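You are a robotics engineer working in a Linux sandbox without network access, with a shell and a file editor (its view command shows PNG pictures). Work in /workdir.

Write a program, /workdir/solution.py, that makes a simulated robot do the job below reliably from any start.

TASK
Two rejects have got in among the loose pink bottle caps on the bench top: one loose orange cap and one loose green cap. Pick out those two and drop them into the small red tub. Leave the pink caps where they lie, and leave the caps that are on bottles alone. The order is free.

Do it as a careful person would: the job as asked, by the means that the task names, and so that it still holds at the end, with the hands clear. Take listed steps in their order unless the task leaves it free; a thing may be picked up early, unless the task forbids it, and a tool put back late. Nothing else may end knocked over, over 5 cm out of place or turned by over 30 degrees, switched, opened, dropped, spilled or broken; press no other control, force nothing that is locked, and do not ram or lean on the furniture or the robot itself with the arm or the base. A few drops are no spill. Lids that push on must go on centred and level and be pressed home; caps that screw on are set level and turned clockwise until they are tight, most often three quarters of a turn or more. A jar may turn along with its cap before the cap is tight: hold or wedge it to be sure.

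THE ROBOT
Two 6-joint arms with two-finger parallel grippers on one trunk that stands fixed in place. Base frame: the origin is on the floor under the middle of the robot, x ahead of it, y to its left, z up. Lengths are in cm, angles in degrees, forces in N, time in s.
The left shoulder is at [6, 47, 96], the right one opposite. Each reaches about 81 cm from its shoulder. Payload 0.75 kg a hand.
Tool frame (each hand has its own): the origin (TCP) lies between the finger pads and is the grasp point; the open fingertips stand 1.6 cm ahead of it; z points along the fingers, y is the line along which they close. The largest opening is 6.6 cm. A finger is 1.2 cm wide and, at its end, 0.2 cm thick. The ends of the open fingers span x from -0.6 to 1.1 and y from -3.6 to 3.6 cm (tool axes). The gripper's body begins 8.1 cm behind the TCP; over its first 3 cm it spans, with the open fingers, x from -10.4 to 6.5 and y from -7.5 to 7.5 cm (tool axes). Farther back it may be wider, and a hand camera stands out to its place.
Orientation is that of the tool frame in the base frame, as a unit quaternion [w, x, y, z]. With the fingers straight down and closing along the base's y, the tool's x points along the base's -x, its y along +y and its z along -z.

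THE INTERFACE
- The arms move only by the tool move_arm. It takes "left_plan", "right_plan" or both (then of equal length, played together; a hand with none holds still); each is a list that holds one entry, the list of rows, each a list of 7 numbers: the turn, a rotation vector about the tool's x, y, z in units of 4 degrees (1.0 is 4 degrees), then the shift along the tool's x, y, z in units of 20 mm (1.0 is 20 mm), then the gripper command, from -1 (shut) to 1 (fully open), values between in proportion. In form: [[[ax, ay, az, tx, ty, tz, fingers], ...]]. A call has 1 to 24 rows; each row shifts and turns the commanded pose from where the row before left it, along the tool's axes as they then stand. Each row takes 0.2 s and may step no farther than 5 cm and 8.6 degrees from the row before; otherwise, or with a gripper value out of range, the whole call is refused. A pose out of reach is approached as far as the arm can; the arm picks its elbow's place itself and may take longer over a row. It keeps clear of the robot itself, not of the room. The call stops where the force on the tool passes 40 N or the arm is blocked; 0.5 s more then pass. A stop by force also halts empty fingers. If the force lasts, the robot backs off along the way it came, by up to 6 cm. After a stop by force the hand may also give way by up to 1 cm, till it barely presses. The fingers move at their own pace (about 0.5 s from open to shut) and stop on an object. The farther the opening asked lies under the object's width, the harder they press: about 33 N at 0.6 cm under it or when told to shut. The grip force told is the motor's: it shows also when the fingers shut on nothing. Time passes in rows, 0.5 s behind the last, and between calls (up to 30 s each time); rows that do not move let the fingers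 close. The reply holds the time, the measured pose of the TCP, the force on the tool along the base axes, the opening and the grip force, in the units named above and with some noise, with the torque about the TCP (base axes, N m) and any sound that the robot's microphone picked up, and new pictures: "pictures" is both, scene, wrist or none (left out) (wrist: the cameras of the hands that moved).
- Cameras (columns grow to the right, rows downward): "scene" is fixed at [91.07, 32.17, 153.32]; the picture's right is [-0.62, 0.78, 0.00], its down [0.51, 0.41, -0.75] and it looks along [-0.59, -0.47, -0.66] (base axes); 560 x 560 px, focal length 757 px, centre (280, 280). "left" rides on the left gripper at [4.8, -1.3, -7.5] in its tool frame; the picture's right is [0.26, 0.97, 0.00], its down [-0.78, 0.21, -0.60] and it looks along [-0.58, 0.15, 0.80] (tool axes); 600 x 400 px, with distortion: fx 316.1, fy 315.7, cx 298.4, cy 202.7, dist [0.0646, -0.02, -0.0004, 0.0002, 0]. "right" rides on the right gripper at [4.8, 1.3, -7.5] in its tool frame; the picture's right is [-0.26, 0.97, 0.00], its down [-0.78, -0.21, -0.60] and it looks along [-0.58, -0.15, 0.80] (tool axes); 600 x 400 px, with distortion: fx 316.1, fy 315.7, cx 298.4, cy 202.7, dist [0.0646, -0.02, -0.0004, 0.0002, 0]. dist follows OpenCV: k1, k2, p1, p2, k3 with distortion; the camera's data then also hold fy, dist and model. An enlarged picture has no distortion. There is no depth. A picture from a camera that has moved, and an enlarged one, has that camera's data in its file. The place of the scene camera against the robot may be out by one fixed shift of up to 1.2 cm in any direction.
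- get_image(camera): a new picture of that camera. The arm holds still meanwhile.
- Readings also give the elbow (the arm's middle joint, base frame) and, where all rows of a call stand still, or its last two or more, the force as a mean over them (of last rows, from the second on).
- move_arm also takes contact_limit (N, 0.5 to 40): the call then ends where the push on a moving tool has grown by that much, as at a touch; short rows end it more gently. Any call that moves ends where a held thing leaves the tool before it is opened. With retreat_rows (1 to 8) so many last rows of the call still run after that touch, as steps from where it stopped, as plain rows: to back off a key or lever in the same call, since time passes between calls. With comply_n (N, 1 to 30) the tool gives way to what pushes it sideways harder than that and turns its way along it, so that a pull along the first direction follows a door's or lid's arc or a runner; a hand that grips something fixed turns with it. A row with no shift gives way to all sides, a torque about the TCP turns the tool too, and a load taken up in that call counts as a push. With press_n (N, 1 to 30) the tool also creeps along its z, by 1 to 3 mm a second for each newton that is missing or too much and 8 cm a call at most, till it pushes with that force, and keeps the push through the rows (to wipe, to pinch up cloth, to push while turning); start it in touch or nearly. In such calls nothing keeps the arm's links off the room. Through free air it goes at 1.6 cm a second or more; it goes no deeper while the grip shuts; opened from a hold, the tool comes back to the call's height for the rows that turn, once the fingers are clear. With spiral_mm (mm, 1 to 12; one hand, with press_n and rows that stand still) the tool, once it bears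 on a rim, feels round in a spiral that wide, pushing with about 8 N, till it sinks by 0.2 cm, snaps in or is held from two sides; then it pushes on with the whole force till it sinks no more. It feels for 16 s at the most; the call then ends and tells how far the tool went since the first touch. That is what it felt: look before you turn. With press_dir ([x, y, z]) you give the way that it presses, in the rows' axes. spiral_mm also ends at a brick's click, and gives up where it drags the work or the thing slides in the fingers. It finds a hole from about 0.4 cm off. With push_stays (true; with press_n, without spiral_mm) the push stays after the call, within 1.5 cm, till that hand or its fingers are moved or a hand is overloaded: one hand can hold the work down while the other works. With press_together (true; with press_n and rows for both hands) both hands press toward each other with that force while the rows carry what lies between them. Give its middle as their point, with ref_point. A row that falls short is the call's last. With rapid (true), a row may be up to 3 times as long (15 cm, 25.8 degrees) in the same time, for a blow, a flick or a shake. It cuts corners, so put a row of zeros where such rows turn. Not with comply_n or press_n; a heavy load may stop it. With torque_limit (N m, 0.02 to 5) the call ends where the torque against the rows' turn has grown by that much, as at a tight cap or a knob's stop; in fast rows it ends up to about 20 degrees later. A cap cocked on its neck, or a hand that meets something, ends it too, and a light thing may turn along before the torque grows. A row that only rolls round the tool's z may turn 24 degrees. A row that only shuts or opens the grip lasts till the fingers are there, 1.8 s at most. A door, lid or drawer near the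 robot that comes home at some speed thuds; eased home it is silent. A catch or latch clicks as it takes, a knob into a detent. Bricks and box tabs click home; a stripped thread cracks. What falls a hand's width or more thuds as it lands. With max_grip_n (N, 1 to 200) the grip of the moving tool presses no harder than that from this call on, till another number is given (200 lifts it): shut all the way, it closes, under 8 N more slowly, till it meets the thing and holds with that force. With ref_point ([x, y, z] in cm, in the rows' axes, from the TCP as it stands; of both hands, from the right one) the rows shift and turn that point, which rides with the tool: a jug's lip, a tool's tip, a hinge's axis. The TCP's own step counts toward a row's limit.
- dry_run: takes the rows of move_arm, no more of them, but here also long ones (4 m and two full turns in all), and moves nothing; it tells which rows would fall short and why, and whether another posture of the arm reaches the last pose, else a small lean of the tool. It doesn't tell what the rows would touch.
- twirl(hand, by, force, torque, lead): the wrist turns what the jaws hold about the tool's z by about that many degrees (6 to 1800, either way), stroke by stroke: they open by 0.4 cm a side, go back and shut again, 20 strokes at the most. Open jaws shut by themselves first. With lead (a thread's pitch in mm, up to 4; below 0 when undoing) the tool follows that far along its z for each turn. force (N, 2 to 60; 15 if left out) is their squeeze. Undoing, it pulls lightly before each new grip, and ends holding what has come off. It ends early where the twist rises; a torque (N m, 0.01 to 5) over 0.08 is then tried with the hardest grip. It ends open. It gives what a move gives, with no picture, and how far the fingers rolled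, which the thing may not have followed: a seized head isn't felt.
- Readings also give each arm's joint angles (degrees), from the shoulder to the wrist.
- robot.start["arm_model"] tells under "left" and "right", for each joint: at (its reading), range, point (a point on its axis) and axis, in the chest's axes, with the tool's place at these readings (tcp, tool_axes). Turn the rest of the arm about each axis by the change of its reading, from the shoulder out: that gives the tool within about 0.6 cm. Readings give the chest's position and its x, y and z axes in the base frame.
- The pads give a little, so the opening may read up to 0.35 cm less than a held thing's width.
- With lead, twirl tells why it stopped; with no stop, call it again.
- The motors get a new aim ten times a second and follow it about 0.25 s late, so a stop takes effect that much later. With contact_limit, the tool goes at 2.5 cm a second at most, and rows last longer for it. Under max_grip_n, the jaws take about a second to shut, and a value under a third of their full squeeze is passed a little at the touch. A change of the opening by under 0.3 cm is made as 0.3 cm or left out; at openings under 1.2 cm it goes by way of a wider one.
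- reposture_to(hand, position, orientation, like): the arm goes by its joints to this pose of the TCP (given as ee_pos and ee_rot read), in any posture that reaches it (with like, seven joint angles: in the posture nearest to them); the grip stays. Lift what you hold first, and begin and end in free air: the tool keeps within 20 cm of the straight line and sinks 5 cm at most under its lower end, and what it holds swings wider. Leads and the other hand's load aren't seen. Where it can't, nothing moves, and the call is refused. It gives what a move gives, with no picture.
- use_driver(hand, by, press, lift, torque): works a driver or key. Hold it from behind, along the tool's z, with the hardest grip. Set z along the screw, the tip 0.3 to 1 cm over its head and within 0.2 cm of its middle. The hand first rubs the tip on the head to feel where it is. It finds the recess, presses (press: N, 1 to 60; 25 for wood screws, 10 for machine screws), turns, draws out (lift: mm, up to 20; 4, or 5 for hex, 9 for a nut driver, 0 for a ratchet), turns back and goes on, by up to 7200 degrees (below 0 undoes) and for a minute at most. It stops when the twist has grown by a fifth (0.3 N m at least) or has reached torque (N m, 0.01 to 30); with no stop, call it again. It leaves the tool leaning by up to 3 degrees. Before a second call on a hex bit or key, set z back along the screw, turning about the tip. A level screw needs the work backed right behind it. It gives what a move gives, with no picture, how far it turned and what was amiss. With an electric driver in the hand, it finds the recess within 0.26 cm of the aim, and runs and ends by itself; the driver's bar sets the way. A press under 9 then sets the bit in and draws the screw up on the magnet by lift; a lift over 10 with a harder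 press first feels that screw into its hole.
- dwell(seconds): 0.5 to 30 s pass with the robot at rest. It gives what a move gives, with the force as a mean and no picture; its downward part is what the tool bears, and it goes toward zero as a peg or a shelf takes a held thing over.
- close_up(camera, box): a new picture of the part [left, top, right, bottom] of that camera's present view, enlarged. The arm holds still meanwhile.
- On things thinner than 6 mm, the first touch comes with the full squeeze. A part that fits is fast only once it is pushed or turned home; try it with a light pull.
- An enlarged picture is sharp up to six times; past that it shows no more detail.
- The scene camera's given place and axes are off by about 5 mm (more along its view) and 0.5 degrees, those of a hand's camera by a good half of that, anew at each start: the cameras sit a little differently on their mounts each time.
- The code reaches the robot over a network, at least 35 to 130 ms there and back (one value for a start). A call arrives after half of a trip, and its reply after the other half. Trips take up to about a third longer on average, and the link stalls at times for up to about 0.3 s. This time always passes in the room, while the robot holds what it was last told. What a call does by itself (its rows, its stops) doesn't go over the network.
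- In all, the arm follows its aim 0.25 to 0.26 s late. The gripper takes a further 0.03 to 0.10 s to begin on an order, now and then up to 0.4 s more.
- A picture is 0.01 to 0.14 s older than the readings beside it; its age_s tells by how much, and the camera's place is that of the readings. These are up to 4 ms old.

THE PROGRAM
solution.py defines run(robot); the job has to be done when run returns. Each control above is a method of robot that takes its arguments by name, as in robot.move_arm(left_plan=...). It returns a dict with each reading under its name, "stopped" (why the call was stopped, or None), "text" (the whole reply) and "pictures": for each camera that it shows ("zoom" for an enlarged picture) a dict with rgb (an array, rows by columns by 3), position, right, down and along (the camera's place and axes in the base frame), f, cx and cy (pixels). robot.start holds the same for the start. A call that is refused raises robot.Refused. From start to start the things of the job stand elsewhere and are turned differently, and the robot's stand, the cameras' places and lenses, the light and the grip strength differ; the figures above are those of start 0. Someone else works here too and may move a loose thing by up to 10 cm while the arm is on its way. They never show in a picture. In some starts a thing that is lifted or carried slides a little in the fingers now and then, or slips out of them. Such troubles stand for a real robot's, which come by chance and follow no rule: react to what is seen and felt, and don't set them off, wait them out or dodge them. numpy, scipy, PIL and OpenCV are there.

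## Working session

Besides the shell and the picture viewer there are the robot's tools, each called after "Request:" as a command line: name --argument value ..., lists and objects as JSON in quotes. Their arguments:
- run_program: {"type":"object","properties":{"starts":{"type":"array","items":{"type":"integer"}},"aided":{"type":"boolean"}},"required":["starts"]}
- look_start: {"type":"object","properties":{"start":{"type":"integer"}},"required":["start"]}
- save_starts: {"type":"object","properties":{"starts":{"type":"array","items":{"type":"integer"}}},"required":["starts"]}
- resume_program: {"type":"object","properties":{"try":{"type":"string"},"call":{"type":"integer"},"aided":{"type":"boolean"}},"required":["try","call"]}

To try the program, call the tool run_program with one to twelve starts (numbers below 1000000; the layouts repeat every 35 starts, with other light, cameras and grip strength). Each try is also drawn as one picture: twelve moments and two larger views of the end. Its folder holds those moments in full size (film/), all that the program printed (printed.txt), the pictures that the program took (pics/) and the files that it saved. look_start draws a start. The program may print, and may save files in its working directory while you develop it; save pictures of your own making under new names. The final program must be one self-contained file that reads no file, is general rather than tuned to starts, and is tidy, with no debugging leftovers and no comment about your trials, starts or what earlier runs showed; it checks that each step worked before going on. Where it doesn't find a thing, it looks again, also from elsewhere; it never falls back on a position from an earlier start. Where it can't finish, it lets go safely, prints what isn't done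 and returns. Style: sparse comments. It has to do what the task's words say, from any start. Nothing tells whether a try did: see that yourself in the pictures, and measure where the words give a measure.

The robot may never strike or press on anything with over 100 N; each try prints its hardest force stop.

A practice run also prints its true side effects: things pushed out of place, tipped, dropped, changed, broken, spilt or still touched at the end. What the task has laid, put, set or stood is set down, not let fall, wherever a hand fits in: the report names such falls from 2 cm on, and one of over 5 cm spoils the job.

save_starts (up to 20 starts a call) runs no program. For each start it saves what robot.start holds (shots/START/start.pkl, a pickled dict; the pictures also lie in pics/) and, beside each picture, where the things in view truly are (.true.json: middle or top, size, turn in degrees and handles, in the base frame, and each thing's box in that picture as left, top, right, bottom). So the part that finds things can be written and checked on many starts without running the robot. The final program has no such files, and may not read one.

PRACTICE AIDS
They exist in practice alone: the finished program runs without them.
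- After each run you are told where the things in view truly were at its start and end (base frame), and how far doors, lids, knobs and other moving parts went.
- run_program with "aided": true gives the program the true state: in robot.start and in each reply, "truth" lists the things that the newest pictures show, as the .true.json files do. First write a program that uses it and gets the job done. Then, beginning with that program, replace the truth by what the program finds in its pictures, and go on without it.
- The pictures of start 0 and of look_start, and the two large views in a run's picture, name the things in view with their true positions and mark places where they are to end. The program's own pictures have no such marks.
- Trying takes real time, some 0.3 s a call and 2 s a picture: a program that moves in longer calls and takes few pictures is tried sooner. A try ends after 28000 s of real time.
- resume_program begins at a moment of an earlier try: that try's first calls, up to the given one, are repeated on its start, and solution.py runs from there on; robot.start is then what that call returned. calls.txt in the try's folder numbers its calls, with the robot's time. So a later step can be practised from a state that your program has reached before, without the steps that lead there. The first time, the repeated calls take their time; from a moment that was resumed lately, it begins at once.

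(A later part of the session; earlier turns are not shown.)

View /workdir/dev/m_scene.png

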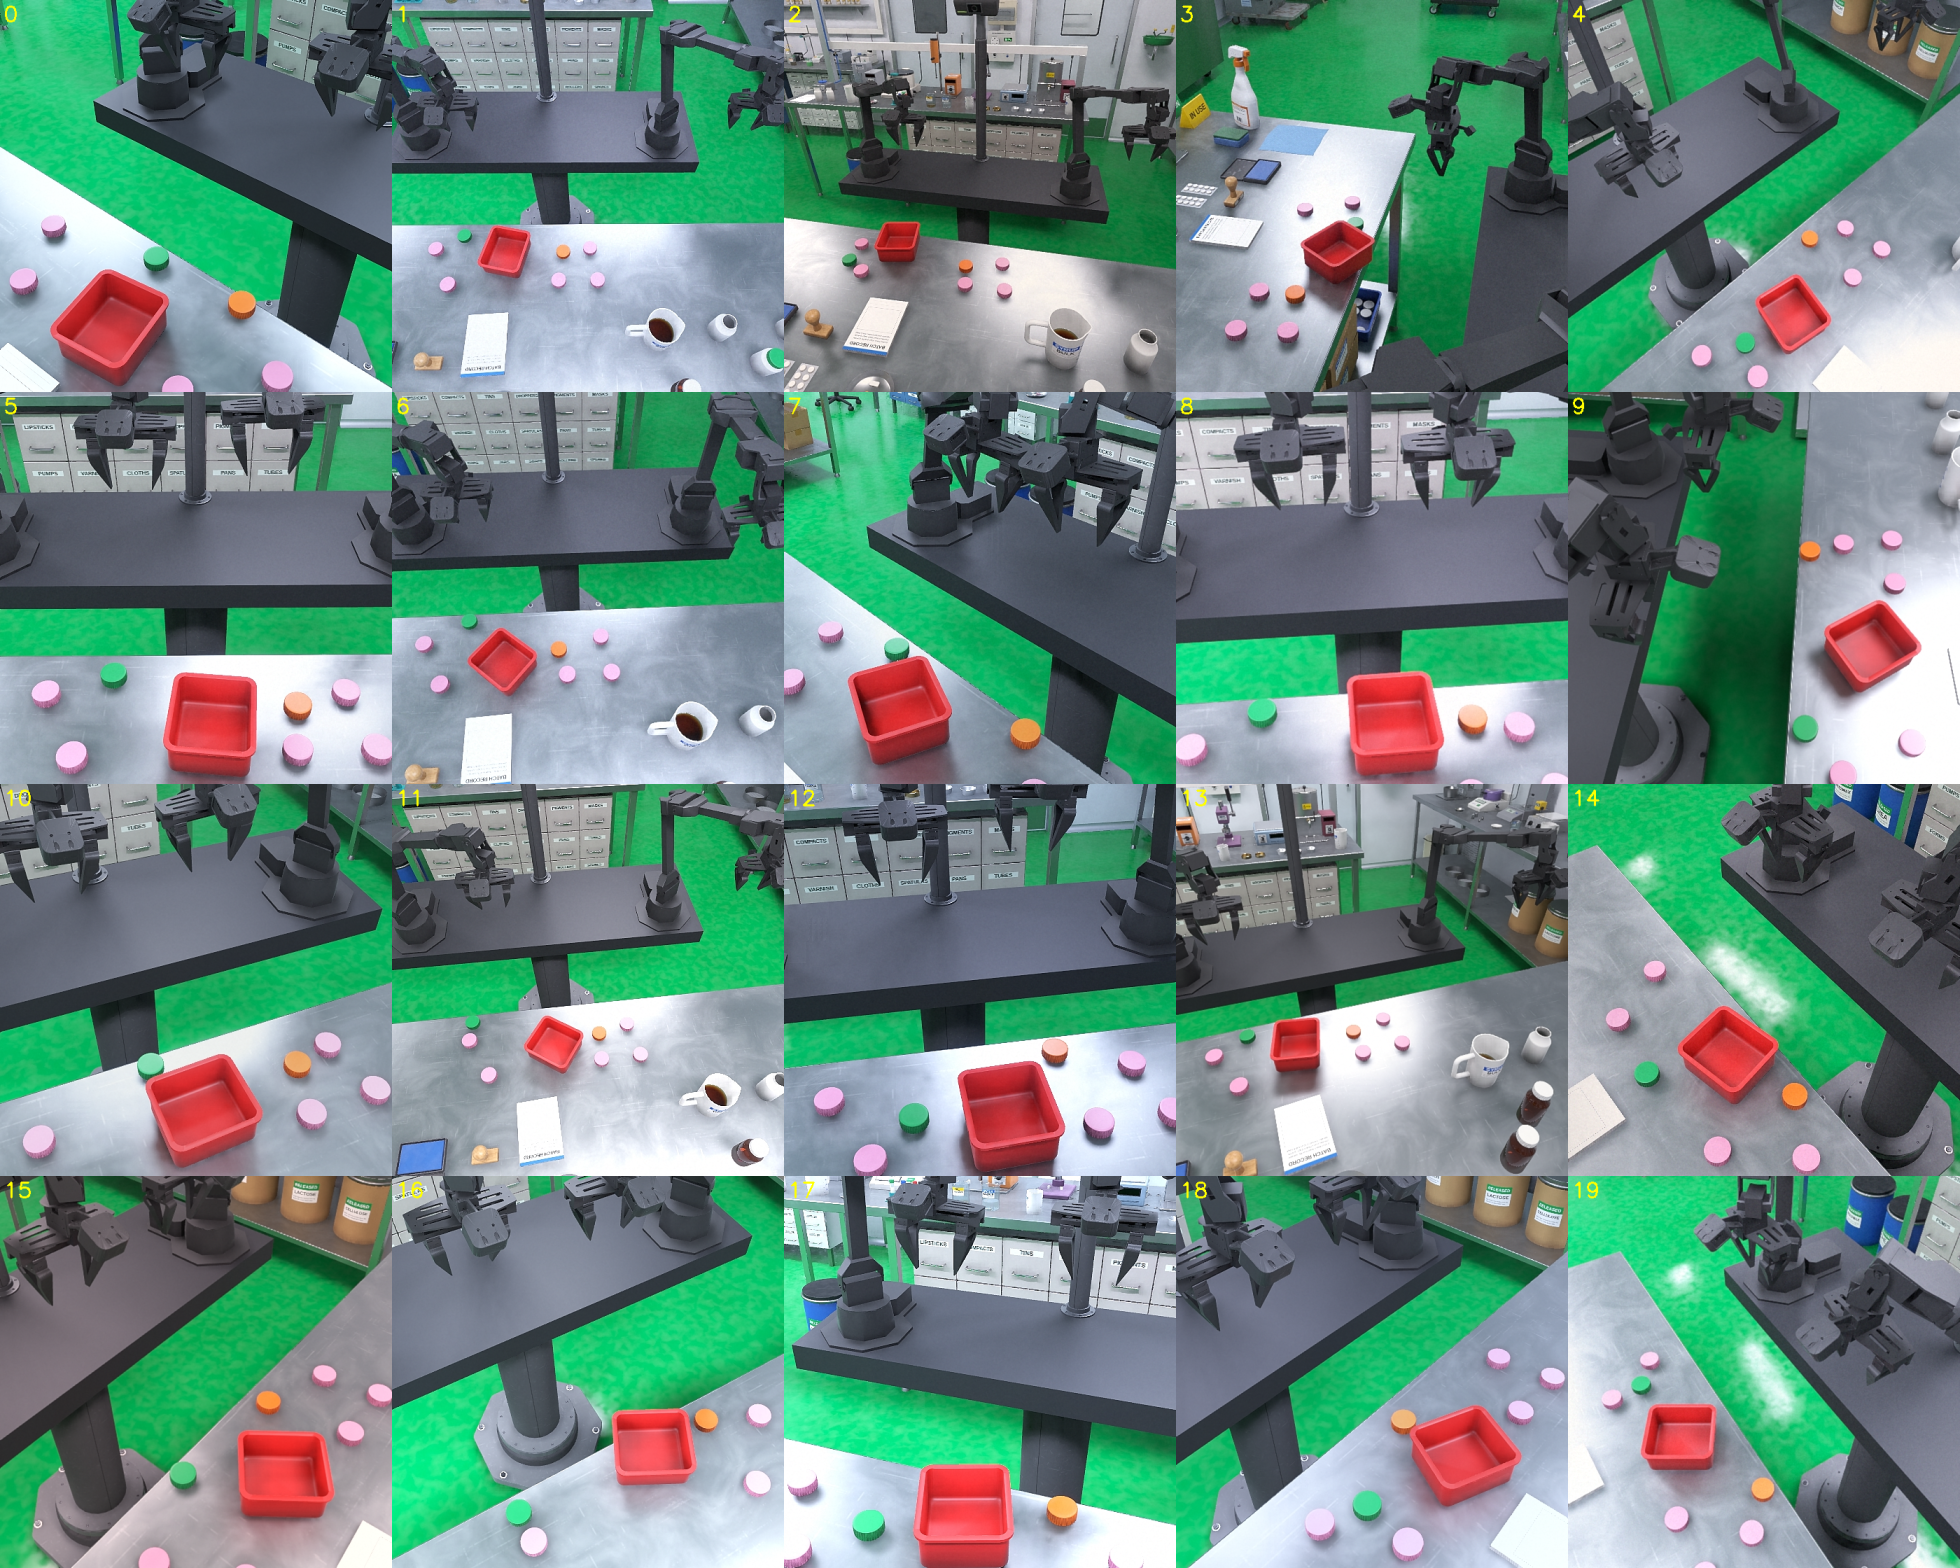

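View /workdir/dev/m_left.png

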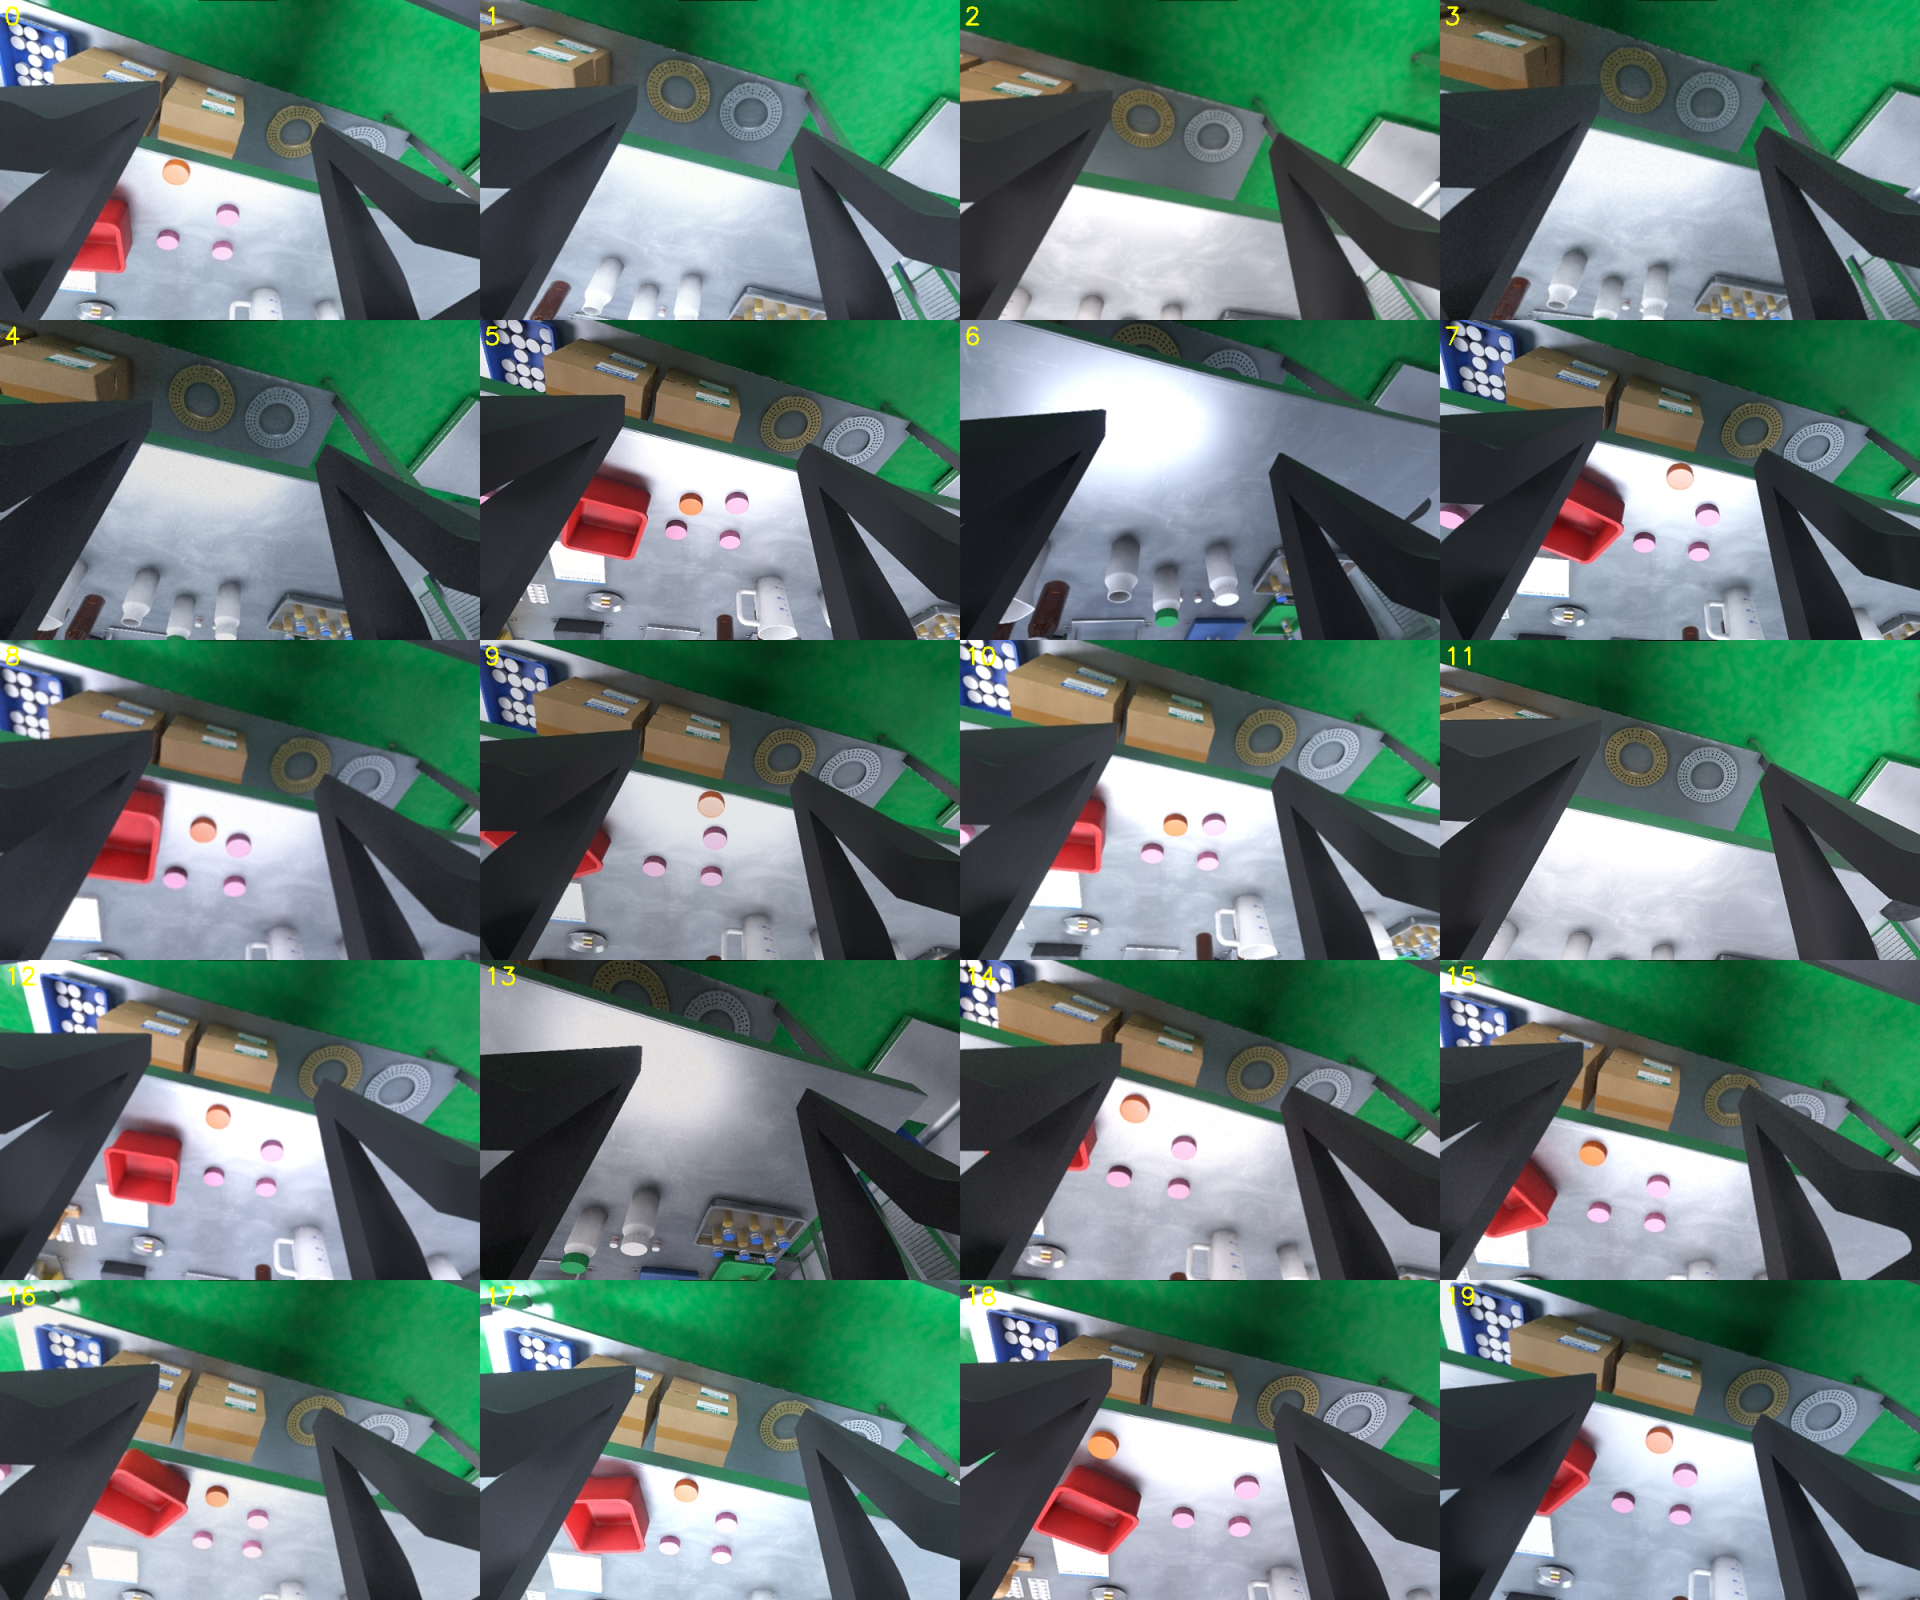

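View /workdir/dev/m_right.png

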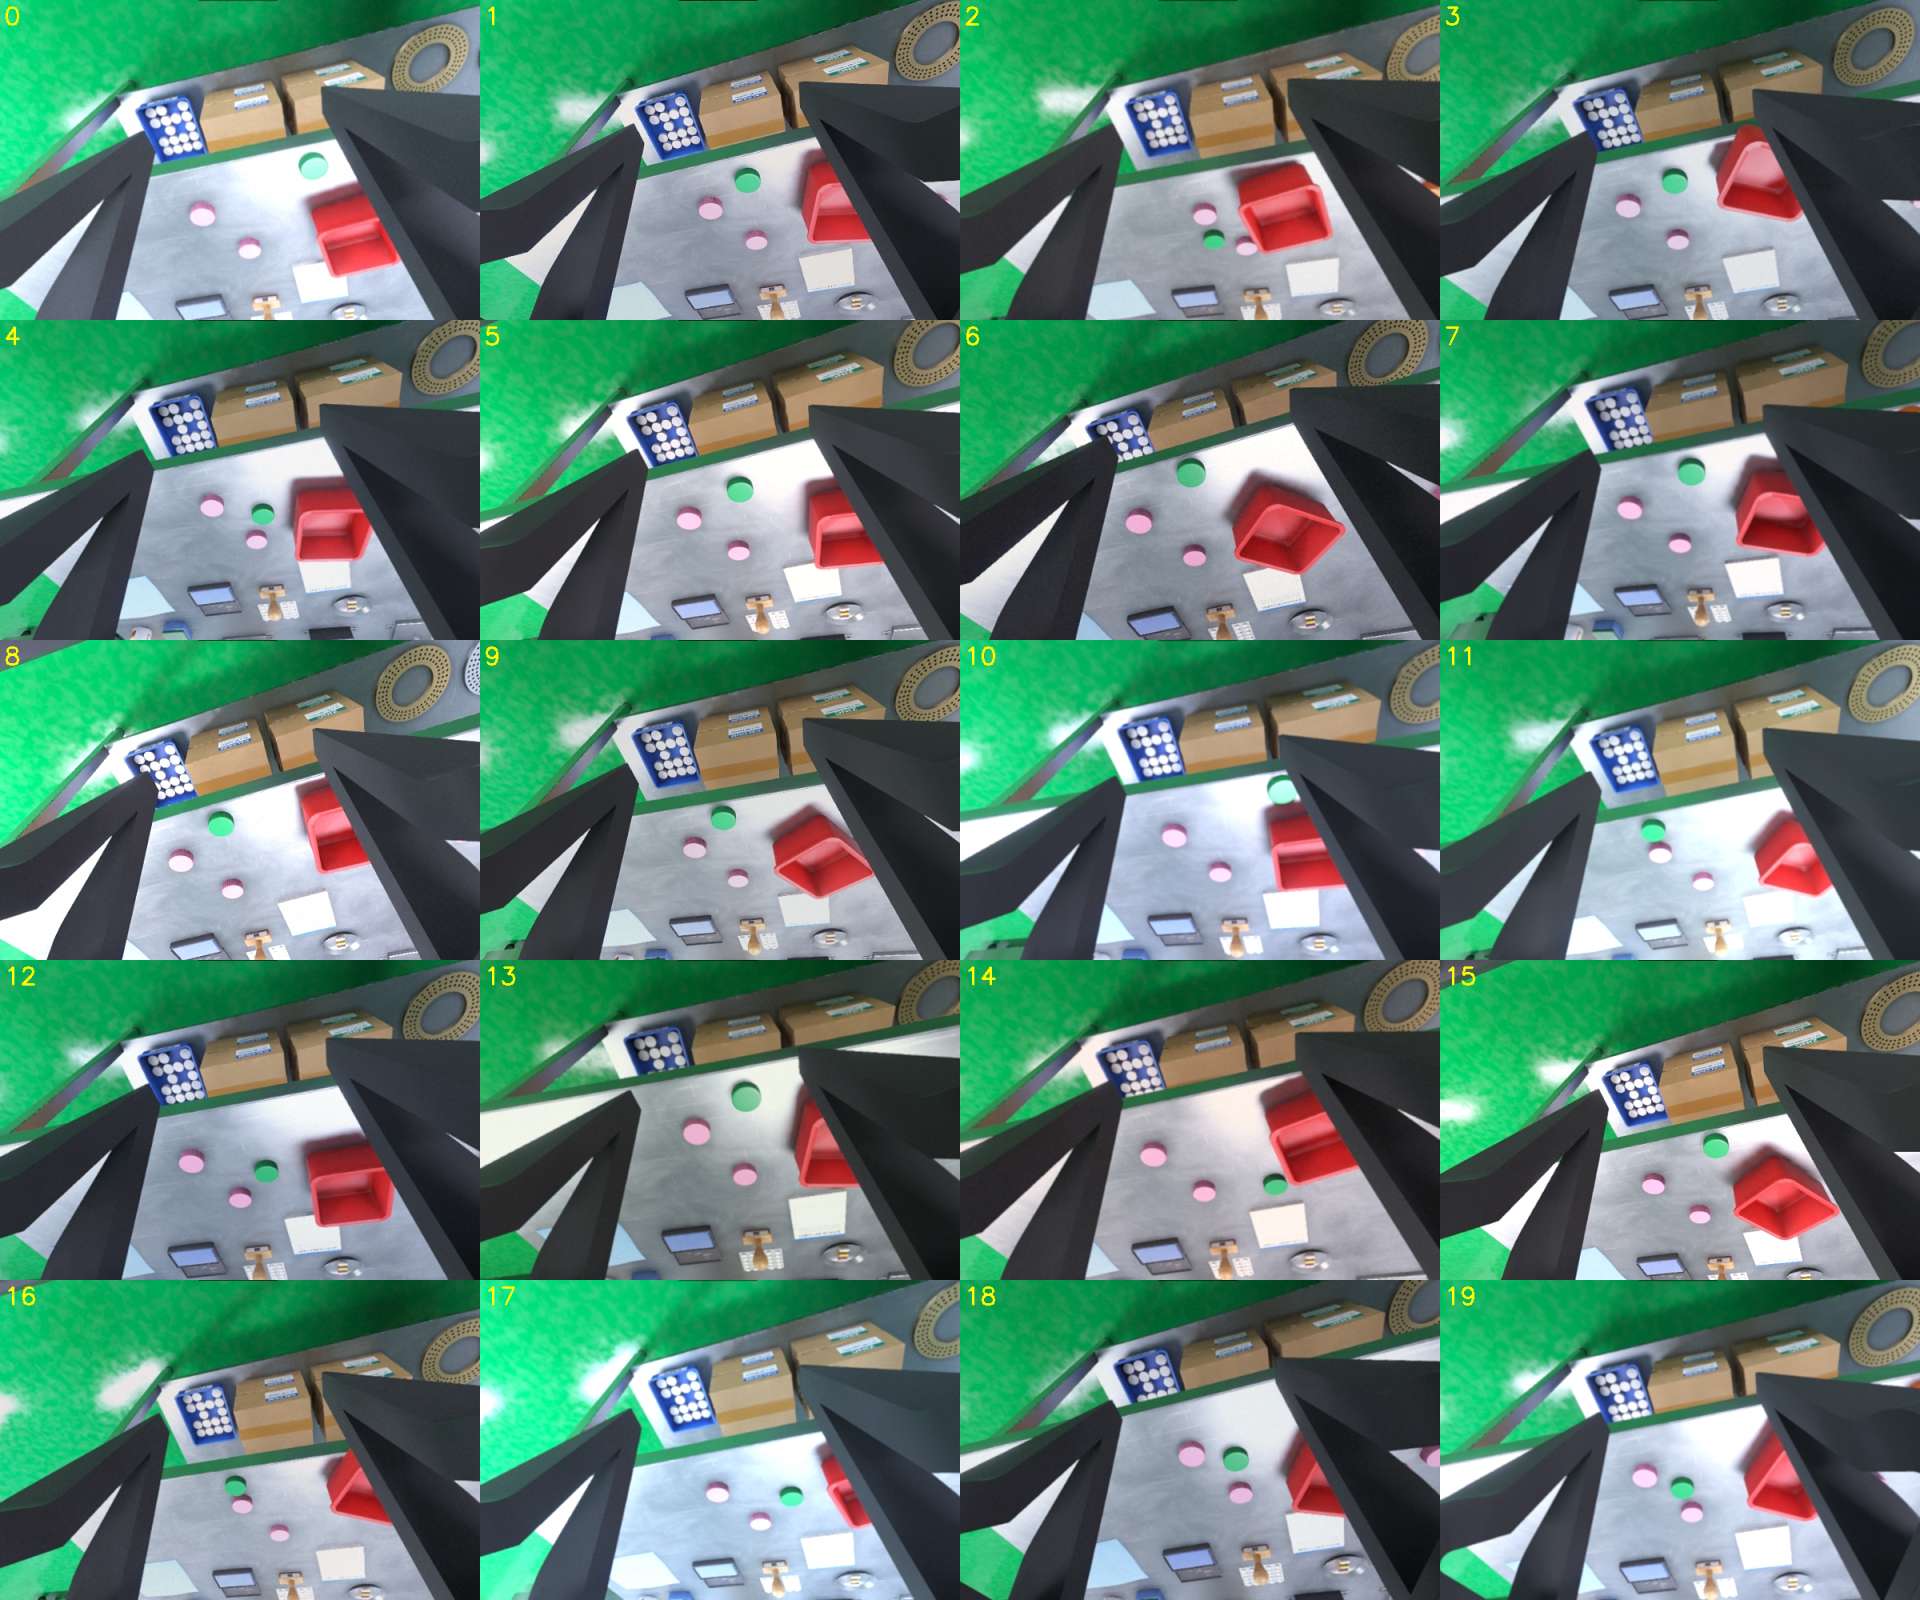

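```bash
cd /workdir; cat > dev/lst.py <<'E'
import pickle, json, sys, os
for s in sorted(map(int,os.listdir('shots'))):
    st=pickle.load(open(f'shots/{s}/start.pkl','rb'))
    seen={}
    for c in ('scene','left','right'):
        for t in json.load(open(f'shots/{s}/pics/000_{c}.true.json'))['things']:
            k=(t['name'],tuple(t['centre']))
            seen.setdefault(k,[t,''])
            if 'box' in t: seen[k][1]+=c[0]
    p=st['pictures']['scene']
    print(s,'L',st['left_ee_pos'],'R',st['right_ee_pos'],'chest',st['chest position'],'cam',p['position'],p['along'],p['f'])
    for k,(t,v) in seen.items(): print('    ',k,t['size'],t['yaw'],t['tilt'],t['foot_top_z'],v)
E
python3 dev/lst.py
```

```text
0 L [27.44, 9.58, 112.5] R [30.94, -17.27, 112.69] chest [-0.01, -0.0, 96.01] cam [ 91.07  32.17 153.32] [-0.5901 -0.4697 -0.6566] 756.8
     ('spare cap', (49.2, 7.4, 88.8)) [4.1, 4.1, 1.6] 94.0 0 [88.0, 89.6] sl
     ('cup', (65.1, -3.6, 91.0)) [12.2, 11.0, 6.0] -170.0 0 [88.0, 94.0] slr
     ('spare cap', (50.4, -8.9, 88.8)) [4.1, 4.1, 1.6] -137.0 0 [88.0, 89.6] sr
     ('spare cap', (56.0, -28.0, 88.8)) [4.1, 4.1, 1.6] -90.0 0 [88.0, 89.6] sr
     ('spare cap', (56.0, 18.0, 88.8)) [4.1, 4.1, 1.6] -90.0 0 [88.0, 89.6] sl
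     ('spare cap', (67.0, -22.0, 88.8)) [4.1, 4.1, 1.6] -90.0 0 [88.0, 89.6] slr
1 L [27.41, 63.26, 111.72] R [29.57, -19.58, 112.6] chest [0.01, 0.0, 96.01] cam [100.7   15.88 180.76] [-0.5763  0.0043 -0.8172] 480.8
     ('spare cap', (57.1, 10.0, 88.8)) [4.1, 4.1, 1.6] -103.0 0 [88.0, 89.6] s
     ('cup', (58.3, -6.3, 91.0)) [12.2, 11.0, 6.0] -12.0 0 [88.0, 94.0] sr
     ('spare cap', (51.6, -20.4, 88.8)) [4.1, 4.1, 1.6] -147.0 0 [88.0, 89.6] sr
     ('spare cap', (56.0, -28.0, 88.8)) [4.1, 4.1, 1.6] -90.0 0 [88.0, 89.6] sr
     ('spare cap', (67.0, -22.0, 88.8)) [4.1, 4.1, 1.6] -90.0 0 [88.0, 89.6] sr
2 L [27.6, 63.06, 111.95] R [31.22, -16.74, 112.53] chest [0.01, 0.0, 96.01] cam [130.98  31.48 156.35] [-0.8324 -0.1737 -0.5262] 453.9
     ('spare cap', (64.1, 12.5, 88.8)) [4.1, 4.1, 1.6] 40.0 0 [88.0, 89.6] sr
     ('cup', (60.1, -10.0, 91.0)) [12.2, 11.0, 6.0] 12.0 0 [88.0, 94.0] sr
     ('spare cap', (68.5, -22.9, 88.8)) [4.1, 4.1, 1.6] 97.0 0 [88.0, 89.6] sr
     ('spare cap', (61.0, -23.0, 88.8)) [4.1, 4.1, 1.6] -90.0 0 [88.0, 89.6] sr
3 L [25.83, 65.19, 111.88] R [27.44, -9.46, 112.44] chest [-0.0, -0.02, 96.01] cam [ 17.33  88.23 167.38] [ 0.2022 -0.8046 -0.5583] 769.3
     ('spare cap', (53.4, 12.8, 88.8)) [4.1, 4.1, 1.6] -86.0 0 [88.0, 89.6] s
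     ('cup', (47.8, 0.0, 91.0)) [12.2, 11.0, 6.0] -120.0 0 [88.0, 94.0] sr
     ('spare cap', (47.7, -14.0, 88.8)) [4.1, 4.1, 1.6] 45.0 0 [88.0, 89.6] sr
     ('spare cap', (51.0, -23.0, 88.8)) [4.1, 4.1, 1.6] -90.0 0 [88.0, 89.6] sr
     ('spare cap', (62.0, -17.0, 88.8)) [4.1, 4.1, 1.6] -90.0 0 [88.0, 89.6] sr
4 L [26.1, 64.83, 111.92] R [26.26, -12.45, 115.59] chest [-0.0, -0.0, 96.0] cam [ 75.82 -26.97 175.78] [-0.427   0.3891 -0.8163] 556.0
     ('spare cap', (46.9, 14.1, 88.8)) [4.1, 4.1, 1.6] -119.0 0 [88.0, 89.6] s
     ('cup', (58.1, -3.4, 91.0)) [12.2, 11.0, 6.0] -10.0 0 [88.0, 94.0] sr
     ('spare cap', (55.2, -14.5, 88.8)) [4.1, 4.1, 1.6] -67.0 0 [88.0, 89.6] sr
     ('spare cap', (51.0, -23.0, 88.8)) [4.1, 4.1, 1.6] -90.0 0 [88.0, 89.6] sr
     ('spare cap', (62.0, -17.0, 88.8)) [4.1, 4.1, 1.6] -90.0 0 [88.0, 89.6] sr
5 L [26.48, 11.94, 115.04] R [26.99, -10.65, 112.58] chest [0.01, -0.01, 96.01] cam [100.56   1.05 148.85] [-0.7727  0.0085 -0.6347] 718.6
     ('spare cap', (53.5, 15.2, 88.8)) [4.1, 4.1, 1.6] -93.0 0 [88.0, 89.6] sl
     ('cup', (58.4, 2.2, 91.0)) [12.2, 11.0, 6.0] -6.0 0 [88.0, 94.0] slr
     ('spare cap', (47.3, -13.1, 88.8)) [4.1, 4.1, 1.6] 20.0 0 [88.0, 89.6] sr
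     ('spare cap', (51.0, -23.0, 88.8)) [4.1, 4.1, 1.6] -90.0 0 [88.0, 89.6] sr
     ('spare cap', (51.0, 23.0, 88.8)) [4.1, 4.1, 1.6] -90.0 0 [88.0, 89.6] sl
     ('spare cap', (62.0, -17.0, 88.8)) [4.1, 4.1, 1.6] -90.0 0 [88.0, 89.6] slr
     ('spare cap', (61.0, 14.0, 88.8)) [4.1, 4.1, 1.6] -90.0 0 [88.0, 89.6] sl
     ('spare cap', (61.0, 25.0, 88.8)) [4.1, 4.1, 1.6] -90.0 0 [88.0, 89.6] sl
6 L [39.67, 46.96, 112.33] R [30.53, -17.97, 112.6] chest [0.0, -0.02, 96.0] cam [ 94.78   7.1  174.57] [-0.554   0.0315 -0.8319] 515.9
     ('spare cap', (54.1, 1.9, 88.8)) [4.1, 4.1, 1.6] 16.0 0 [88.0, 89.6] s
     ('cup', (58.0, -11.3, 91.0)) [12.2, 11.0, 6.0] 51.0 0 [88.0, 94.0] sr
     ('spare cap', (44.8, -22.2, 88.8)) [4.1, 4.1, 1.6] -95.0 0 [88.0, 89.6] sr
     ('spare cap', (51.0, -33.0, 88.8)) [4.1, 4.1, 1.6] -90.0 0 [88.0, 89.6] sr
     ('pill bottle', (75.0, 46.0, 92.9)) [5.2, 5.2, 9.8] -40.0 0 [88.0, 97.8] sl
     ('spare cap', (62.0, -27.0, 88.8)) [4.1, 4.1, 1.6] -90.0 0 [88.0, 89.6] sr
     ('bottle cap', (75.0, 64.0, 97.3)) [4.1, 4.1, 1.6] 155.0 0 [96.5, 98.1] l
     ('spare cap', (51.0, 13.0, 88.8)) [4.1, 4.1, 1.6] -90.0 0 [88.0, 89.6] s
     ('pill bottle', (75.0, 64.0, 92.9)) [5.2, 5.2, 9.8] 155.0 0 [88.0, 97.8] l
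     ('spare cap', (61.0, 4.0, 88.8)) [4.1, 4.1, 1.6] -90.0 0 [88.0, 89.6] s
7 L [27.29, 9.93, 112.61] R [28.02, -7.46, 112.56] chest [-0.0, 0.0, 96.01] cam [ 82.5   44.71 145.55] [-0.5903 -0.5781 -0.5633] 723.9
     ('spare cap', (44.3, 15.9, 88.8)) [4.1, 4.1, 1.6] 170.0 0 [88.0, 89.6] slr
     ('cup', (54.8, 1.5, 91.0)) [12.2, 11.0, 6.0] 67.0 0 [88.0, 94.0] slr
     ('spare cap', (45.7, -11.1, 88.8)) [4.1, 4.1, 1.6] -26.0 0 [88.0, 89.6] sr
     ('spare cap', (51.0, 23.0, 88.8)) [4.1, 4.1, 1.6] -90.0 0 [88.0, 89.6] sl
     ('spare cap', (51.0, -23.0, 88.8)) [4.1, 4.1, 1.6] -90.0 0 [88.0, 89.6] sr
     ('spare cap', (61.0, 14.0, 88.8)) [4.1, 4.1, 1.6] -90.0 0 [88.0, 89.6] l
     ('spare cap', (62.0, -17.0, 88.8)) [4.1, 4.1, 1.6] -90.0 0 [88.0, 89.6] slr
     ('spare cap', (61.0, 25.0, 88.8)) [4.1, 4.1, 1.6] -90.0 0 [88.0, 89.6] l
8 L [27.34, 9.67, 112.6] R [26.2, -12.53, 112.64] chest [-0.01, 0.0, 96.01] cam [ 95.19  -7.02 150.32] [-0.777   0.0591 -0.6268] 755.9
     ('spare cap', (49.1, 11.7, 88.8)) [4.1, 4.1, 1.6] -65.0 0 [88.0, 89.6] sl
     ('cup', (50.6, -0.1, 91.0)) [12.2, 11.0, 6.0] 0.0 0 [88.0, 94.0] slr
     ('spare cap', (45.5, -18.7, 88.8)) [4.1, 4.1, 1.6] 70.0 0 [88.0, 89.6] sr
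     ('spare cap', (51.0, 18.0, 88.8)) [4.1, 4.1, 1.6] -90.0 0 [88.0, 89.6] sl
     ('spare cap', (51.0, -28.0, 88.8)) [4.1, 4.1, 1.6] -90.0 0 [88.0, 89.6] sr
     ('spare cap', (61.0, 9.0, 88.8)) [4.1, 4.1, 1.6] -90.0 0 [88.0, 89.6] sl
     ('spare cap', (61.0, 20.0, 88.8)) [4.1, 4.1, 1.6] -90.0 0 [88.0, 89.6] sl
     ('spare cap', (62.0, -22.0, 88.8)) [4.1, 4.1, 1.6] -90.0 0 [88.0, 89.6] r
9 L [31.33, 16.64, 112.59] R [26.61, -11.57, 112.61] chest [-0.01, -0.01, 95.99] cam [ 46.25 -41.26 166.25] [-0.0504  0.5589 -0.8277] 690.3
     ('spare cap', (49.2, 20.5, 88.8)) [4.1, 4.1, 1.6] -39.0 0 [88.0, 89.6] sl
     ('cup', (60.3, -1.6, 91.0)) [12.2, 11.0, 6.0] 35.0 0 [88.0, 94.0] slr
     ('spare cap', (49.9, -16.3, 88.8)) [4.1, 4.1, 1.6] -162.0 0 [88.0, 89.6] sr
     ('spare cap', (56.0, 23.0, 88.8)) [4.1, 4.1, 1.6] -90.0 0 [88.0, 89.6] sl
     ('spare cap', (56.0, -23.0, 88.8)) [4.1, 4.1, 1.6] -90.0 0 [88.0, 89.6] sr
     ('spare cap', (66.0, 14.0, 88.8)) [4.1, 4.1, 1.6] -90.0 0 [88.0, 89.6] sl
     ('spare cap', (66.0, 25.0, 88.8)) [4.1, 4.1, 1.6] -90.0 0 [88.0, 89.6] slr
10 L [26.41, 12.1, 112.57] R [26.6, -11.49, 112.55] chest [0.01, -0.0, 96.0] cam [ 91.85 -16.19 152.87] [-0.6658  0.2634 -0.6981] 718.6
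     ('spare cap', (52.6, 16.5, 88.8)) [4.1, 4.1, 1.6] -107.0 0 [88.0, 89.6] sl
     ('cup', (56.0, -0.9, 91.0)) [12.2, 11.0, 6.0] -88.0 0 [88.0, 94.0] slr
     ('spare cap', (44.6, -4.9, 88.8)) [4.1, 4.1, 1.6] -104.0 0 [88.0, 89.6] sr
     ('spare cap', (51.0, 23.0, 88.8)) [4.1, 4.1, 1.6] -90.0 0 [88.0, 89.6] sl
     ('spare cap', (51.0, -23.0, 88.8)) [4.1, 4.1, 1.6] -90.0 0 [88.0, 89.6] sr
     ('spare cap', (61.0, 14.0, 88.8)) [4.1, 4.1, 1.6] -90.0 0 [88.0, 89.6] slr
     ('spare cap', (62.0, -17.0, 88.8)) [4.1, 4.1, 1.6] -90.0 0 [88.0, 89.6] lr
     ('spare cap', (61.0, 25.0, 88.8)) [4.1, 4.1, 1.6] -90.0 0 [88.0, 89.6] sl
11 L [26.41, 64.5, 111.81] R [26.05, -12.87, 112.6] chest [-0.0, 0.01, 96.01] cam [102.53   6.34 181.  ] [-0.5697  0.0707 -0.8188] 496.3
     ('spare cap', (58.1, 14.4, 88.8)) [4.1, 4.1, 1.6] 179.0 0 [88.0, 89.6] s
     ('cup', (61.3, 1.4, 91.0)) [12.2, 11.0, 6.0] 55.0 0 [88.0, 94.0] sr
     ('spare cap', (50.1, -22.5, 88.8)) [4.1, 4.1, 1.6] 104.0 0 [88.0, 89.6] sr
     ('spare cap', (56.0, -23.0, 88.8)) [4.1, 4.1, 1.6] -90.0 0 [88.0, 89.6] sr
12 L [26.12, 12.76, 115.65] R [27.39, -9.57, 112.59] chest [-0.01, 0.0, 96.01] cam [103.22  -8.77 145.25] [-0.799   0.1254 -0.5881] 722.6
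     ('spare cap', (46.2, 12.0, 88.8)) [4.1, 4.1, 1.6] 90.0 0 [88.0, 89.6] sl
     ('cup', (59.5, 1.5, 91.0)) [12.2, 11.0, 6.0] -178.0 0 [88.0, 94.0] slr
     ('spare cap', (56.0, -11.1, 88.8)) [4.1, 4.1, 1.6] 19.0 0 [88.0, 89.6] sr
     ('spare cap', (51.0, -23.0, 88.8)) [4.1, 4.1, 1.6] -90.0 0 [88.0, 89.6] sr
     ('spare cap', (51.0, 23.0, 88.8)) [4.1, 4.1, 1.6] -90.0 0 [88.0, 89.6] sl
     ('spare cap', (62.0, -17.0, 88.8)) [4.1, 4.1, 1.6] -90.0 0 [88.0, 89.6] sr
     ('spare cap', (61.0, 14.0, 88.8)) [4.1, 4.1, 1.6] -90.0 0 [88.0, 89.6] sl
13 L [37.54, 65.7, 111.32] R [32.67, -26.15, 112.67] chest [0.01, 0.01, 95.99] cam [115.43 -11.15 158.6 ] [-0.7432  0.2364 -0.6258] 482.3
     ('spare cap', (53.2, 3.5, 88.8)) [4.1, 4.1, 1.6] 46.0 0 [88.0, 89.6] s
     ('cup', (55.3, -12.0, 91.0)) [12.2, 11.0, 6.0] -10.0 0 [88.0, 94.0] sr
     ('spare cap', (46.3, -24.7, 88.8)) [4.1, 4.1, 1.6] 116.0 0 [88.0, 89.6] sr
     ('spare cap', (51.0, -33.0, 88.8)) [4.1, 4.1, 1.6] -90.0 0 [88.0, 89.6] sr
     ('spare cap', (62.0, -27.0, 88.8)) [4.1, 4.1, 1.6] -90.0 0 [88.0, 89.6] sr
     ('bottle cap', (75.0, 64.0, 97.3)) [4.1, 4.1, 1.6] 155.0 0 [96.5, 98.1] l
     ('pill bottle', (75.0, 64.0, 92.9)) [5.2, 5.2, 9.8] 155.0 0 [88.0, 97.8] l
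14 L [28.05, 7.64, 112.51] R [29.07, -20.29, 112.63] chest [-0.01, 0.0, 95.98] cam [ 72.06  30.06 166.27] [-0.3732 -0.4954 -0.7844] 731.5
     ('spare cap', (45.9, 4.0, 88.8)) [4.1, 4.1, 1.6] 115.0 0 [88.0, 89.6] sl
     ('cup', (50.8, -7.6, 91.0)) [12.2, 11.0, 6.0] 104.0 0 [88.0, 94.0] slr
     ('spare cap', (63.2, -14.1, 88.8)) [4.1, 4.1, 1.6] 66.0 0 [88.0, 89.6] sr
     ('spare cap', (51.0, 13.0, 88.8)) [4.1, 4.1, 1.6] -90.0 0 [88.0, 89.6] sl
     ('spare cap', (51.0, -33.0, 88.8)) [4.1, 4.1, 1.6] -90.0 0 [88.0, 89.6] sr
     ('spare cap', (61.0, 4.0, 88.8)) [4.1, 4.1, 1.6] -90.0 0 [88.0, 89.6] sl
     ('spare cap', (61.0, 15.0, 88.8)) [4.1, 4.1, 1.6] -90.0 0 [88.0, 89.6] l
     ('spare cap', (62.0, -27.0, 88.8)) [4.1, 4.1, 1.6] -90.0 0 [88.0, 89.6] sr
15 L [26.72, 11.46, 112.63] R [26.55, -11.73, 112.61] chest [0.01, -0.0, 96.01] cam [ 78.94 -47.89 155.48] [-0.4457  0.5398 -0.7141] 723.9
     ('spare cap', (51.7, 6.0, 88.8)) [4.1, 4.1, 1.6] 132.0 0 [88.0, 89.6] sl
     ('cup', (62.2, -6.5, 91.0)) [12.2, 11.0, 6.0] 38.0 0 [88.0, 94.0] slr
     ('spare cap', (49.8, -14.8, 88.8)) [4.1, 4.1, 1.6] 111.0 0 [88.0, 89.6] sr
     ('spare cap', (56.0, 18.0, 88.8)) [4.1, 4.1, 1.6] -90.0 0 [88.0, 89.6] sl
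     ('spare cap', (56.0, -28.0, 88.8)) [4.1, 4.1, 1.6] -90.0 0 [88.0, 89.6] sr
16 L [27.01, 10.69, 112.63] R [25.78, -13.39, 115.86] chest [-0.01, 0.01, 96.01] cam [ 83.75 -25.79 167.37] [-0.4882  0.2818 -0.826 ] 699.1
     ('spare cap', (57.0, 13.9, 88.8)) [4.1, 4.1, 1.6] -49.0 0 [88.0, 89.6] sl
     ('cup', (57.5, 1.3, 91.0)) [12.2, 11.0, 6.0] 62.0 0 [88.0, 94.0] slr
     ('spare cap', (55.6, -23.1, 88.8)) [4.1, 4.1, 1.6] -89.0 0 [88.0, 89.6] sr
     ('spare cap', (61.0, 23.0, 88.8)) [4.1, 4.1, 1.6] -90.0 0 [88.0, 89.6] sl
     ('spare cap', (61.0, -23.0, 88.8)) [4.1, 4.1, 1.6] -90.0 0 [88.0, 89.6] slr
17 L [28.13, 7.38, 112.57] R [30.25, -18.49, 112.6] chest [0.0, 0.01, 96.0] cam [110.04  14.17 143.62] [-0.8111 -0.2577 -0.5251] 769.3
     ('spare cap', (55.1, 9.0, 88.8)) [4.1, 4.1, 1.6] -13.0 0 [88.0, 89.6] sl
     ('cup', (62.0, -2.7, 91.0)) [12.2, 11.0, 6.0] -162.0 0 [88.0, 94.0] slr
     ('spare cap', (65.4, -15.0, 88.8)) [4.1, 4.1, 1.6] -2.0 0 [88.0, 89.6] sr
     ('spare cap', (61.0, -28.0, 88.8)) [4.1, 4.1, 1.6] -90.0 0 [88.0, 89.6] sr
     ('spare cap', (61.0, 18.0, 88.8)) [4.1, 4.1, 1.6] -90.0 0 [88.0, 89.6] sl
18 L [27.7, 8.6, 112.58] R [31.17, -16.92, 112.6] chest [-0.01, -0.01, 96.01] cam [ 80.48 -44.27 153.66] [-0.4901  0.5328 -0.6898] 725.0
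     ('spare cap', (47.7, -0.8, 88.8)) [4.1, 4.1, 1.6] 149.0 0 [88.0, 89.6] sl
     ('cup', (59.7, -1.5, 91.0)) [12.2, 11.0, 6.0] -113.0 0 [88.0, 94.0] slr
     ('spare cap', (53.9, -16.4, 88.8)) [4.1, 4.1, 1.6] -96.0 0 [88.0, 89.6] slr
     ('spare cap', (51.0, -23.0, 88.8)) [4.1, 4.1, 1.6] -90.0 0 [88.0, 89.6] sr
     ('spare cap', (51.0, 23.0, 88.8)) [4.1, 4.1, 1.6] -90.0 0 [88.0, 89.6] sl
     ('spare cap', (62.0, -17.0, 88.8)) [4.1, 4.1, 1.6] -90.0 0 [88.0, 89.6] sr
     ('spare cap', (61.0, 14.0, 88.8)) [4.1, 4.1, 1.6] -90.0 0 [88.0, 89.6] slr
     ('spare cap', (61.0, 25.0, 88.8)) [4.1, 4.1, 1.6] -90.0 0 [88.0, 89.6] sl
19 L [28.26, 6.79, 112.58] R [28.28, -21.34, 112.67] chest [0.01, -0.01, 96.0] cam [ 63.61  36.35 164.25] [-0.3275 -0.535  -0.7788] 628.1
     ('spare cap', (45.2, 7.2, 88.8)) [4.1, 4.1, 1.6] -17.0 0 [88.0, 89.6] slr
     ('cup', (53.6, -9.2, 91.0)) [12.2, 11.0, 6.0] 149.0 0 [88.0, 94.0] slr
     ('spare cap', (55.3, -27.4, 88.8)) [4.1, 4.1, 1.6] -5.0 0 [88.0, 89.6] sr
     ('spare cap', (51.0, 13.0, 88.8)) [4.1, 4.1, 1.6] -90.0 0 [88.0, 89.6] sl
     ('spare cap', (51.0, -33.0, 88.8)) [4.1, 4.1, 1.6] -90.0 0 [88.0, 89.6] sr
     ('spare cap', (61.0, 4.0, 88.8)) [4.1, 4.1, 1.6] -90.0 0 [88.0, 89.6] slr
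     ('spare cap', (62.0, -27.0, 88.8)) [4.1, 4.1, 1.6] -90.0 0 [88.0, 89.6] sr
     ('spare cap', (61.0, 15.0, 88.8)) [4.1, 4.1, 1.6] -90.0 0 [88.0, 89.6] sl
```

```bash
cd /workdir; cat > solution.py <<'E'
import numpy as np, pickle
from scipy.spatial.transform import Rotation as Rot
def pose(r,h):
    q=r[h+'_ee_rot']; return np.array(r[h+'_ee_pos']), Rot.from_quat([q[1],q[2],q[3],q[0]])
def rows(p0,R0,p1,R1,g,step=3,ang=7):
    rv=(R0.inv()*R1).as_rotvec()
    n=int(max(1,np.ceil(np.linalg.norm(p1-p0)/step),np.ceil(np.degrees(np.linalg.norm(rv))/ang)))
    out=[];R=R0
    for i in range(n):
        out.append([*(np.degrees(rv)/n/4),*(R.inv().apply((p1-p0)/n)/2),g]); R=R*Rot.from_rotvec(rv/n)
    return [[float(x) for x in r] for r in out]
def run(robot):
    log=[]
    h='right'
    r=robot.start
    p,R=pose(r,h)
    def show(tag,r):
        pm,Rm=pose(r,h)
        print(tag,'t',r['t'],'err',np.round(pm-p,2),np.round(np.degrees((Rm*R.inv()).as_rotvec()),2),'F',r[h+'_wrist_force'],'w',r[h+'_gripper_width'],r[h+'_joint angles'],r['stopped'])
    for i in range(3):
        r=robot.move_arm(right_plan=[[[0,0,0,0,0,0,1]]]); show('zero',r)
    print(r['text'])
    def go(p1,R1,g=1):
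        nonlocal p,R
        rs=rows(p,R,np.array(p1,float),R1,g); p,R=np.array(p1,float),R1
        for k in range(0,len(rs),24):
            r=robot.move_arm(right_plan=[rs[k:k+24]])
        show('go',r)
        for i in range(2):
            r=robot.move_arm(right_plan=[[[0,0,0,0,0,0,g]]]); show(' zero',r)
        return r
    sc=robot.start['pictures']['scene']
    def snap(r):
        pm,Rm=pose(r,h)
        c=pm+Rm.apply([-2,0,-8])-sc['position']
        z=c@sc['along'];u=sc['cx']+sc['f']*(c@sc['right'])/z;v=sc['cy']+sc['f']*(c@sc['down'])/z
        s=14*sc['f']/z
        z=robot.close_up(camera='scene',box=[int(u-s),int(v-s),int(u+s),int(v+s)])
        log.append((r,z))
    down=Rot.from_quat([0,1,0,0])
    P=np.array([50,-22,103.])
    view=P+[0,0,7]-sc['position'];view/=np.linalg.norm(view)
    y=-view; z=np.array([0,0,-1.]); z-=y*(z@y); z/=np.linalg.norm(z)
    R1=Rot.from_matrix(np.c_[np.cross(y,z),y,z])
    r=go([45,-20,108],down); snap(r)
    r=go(P,R1); snap(r)
    r=go(P,R1*Rot.from_euler('z',90,degrees=True)); snap(r)
    r=go(P,R1*Rot.from_euler('z',90,degrees=True),0.24); snap(r)
    r=go(P,R1*Rot.from_euler('z',90,degrees=True),-1); snap(r)
    r=go(P,R1); 
    r=go(P,R1*Rot.from_euler('z',-90,degrees=True)); snap(r)
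    d=robot.dry_run(right_plan=[[[0,0,0,0,0,20,1]]]); print(d)
    pickle.dump(log,open('log.pkl','wb'))
E
```

```text
(no output)
```

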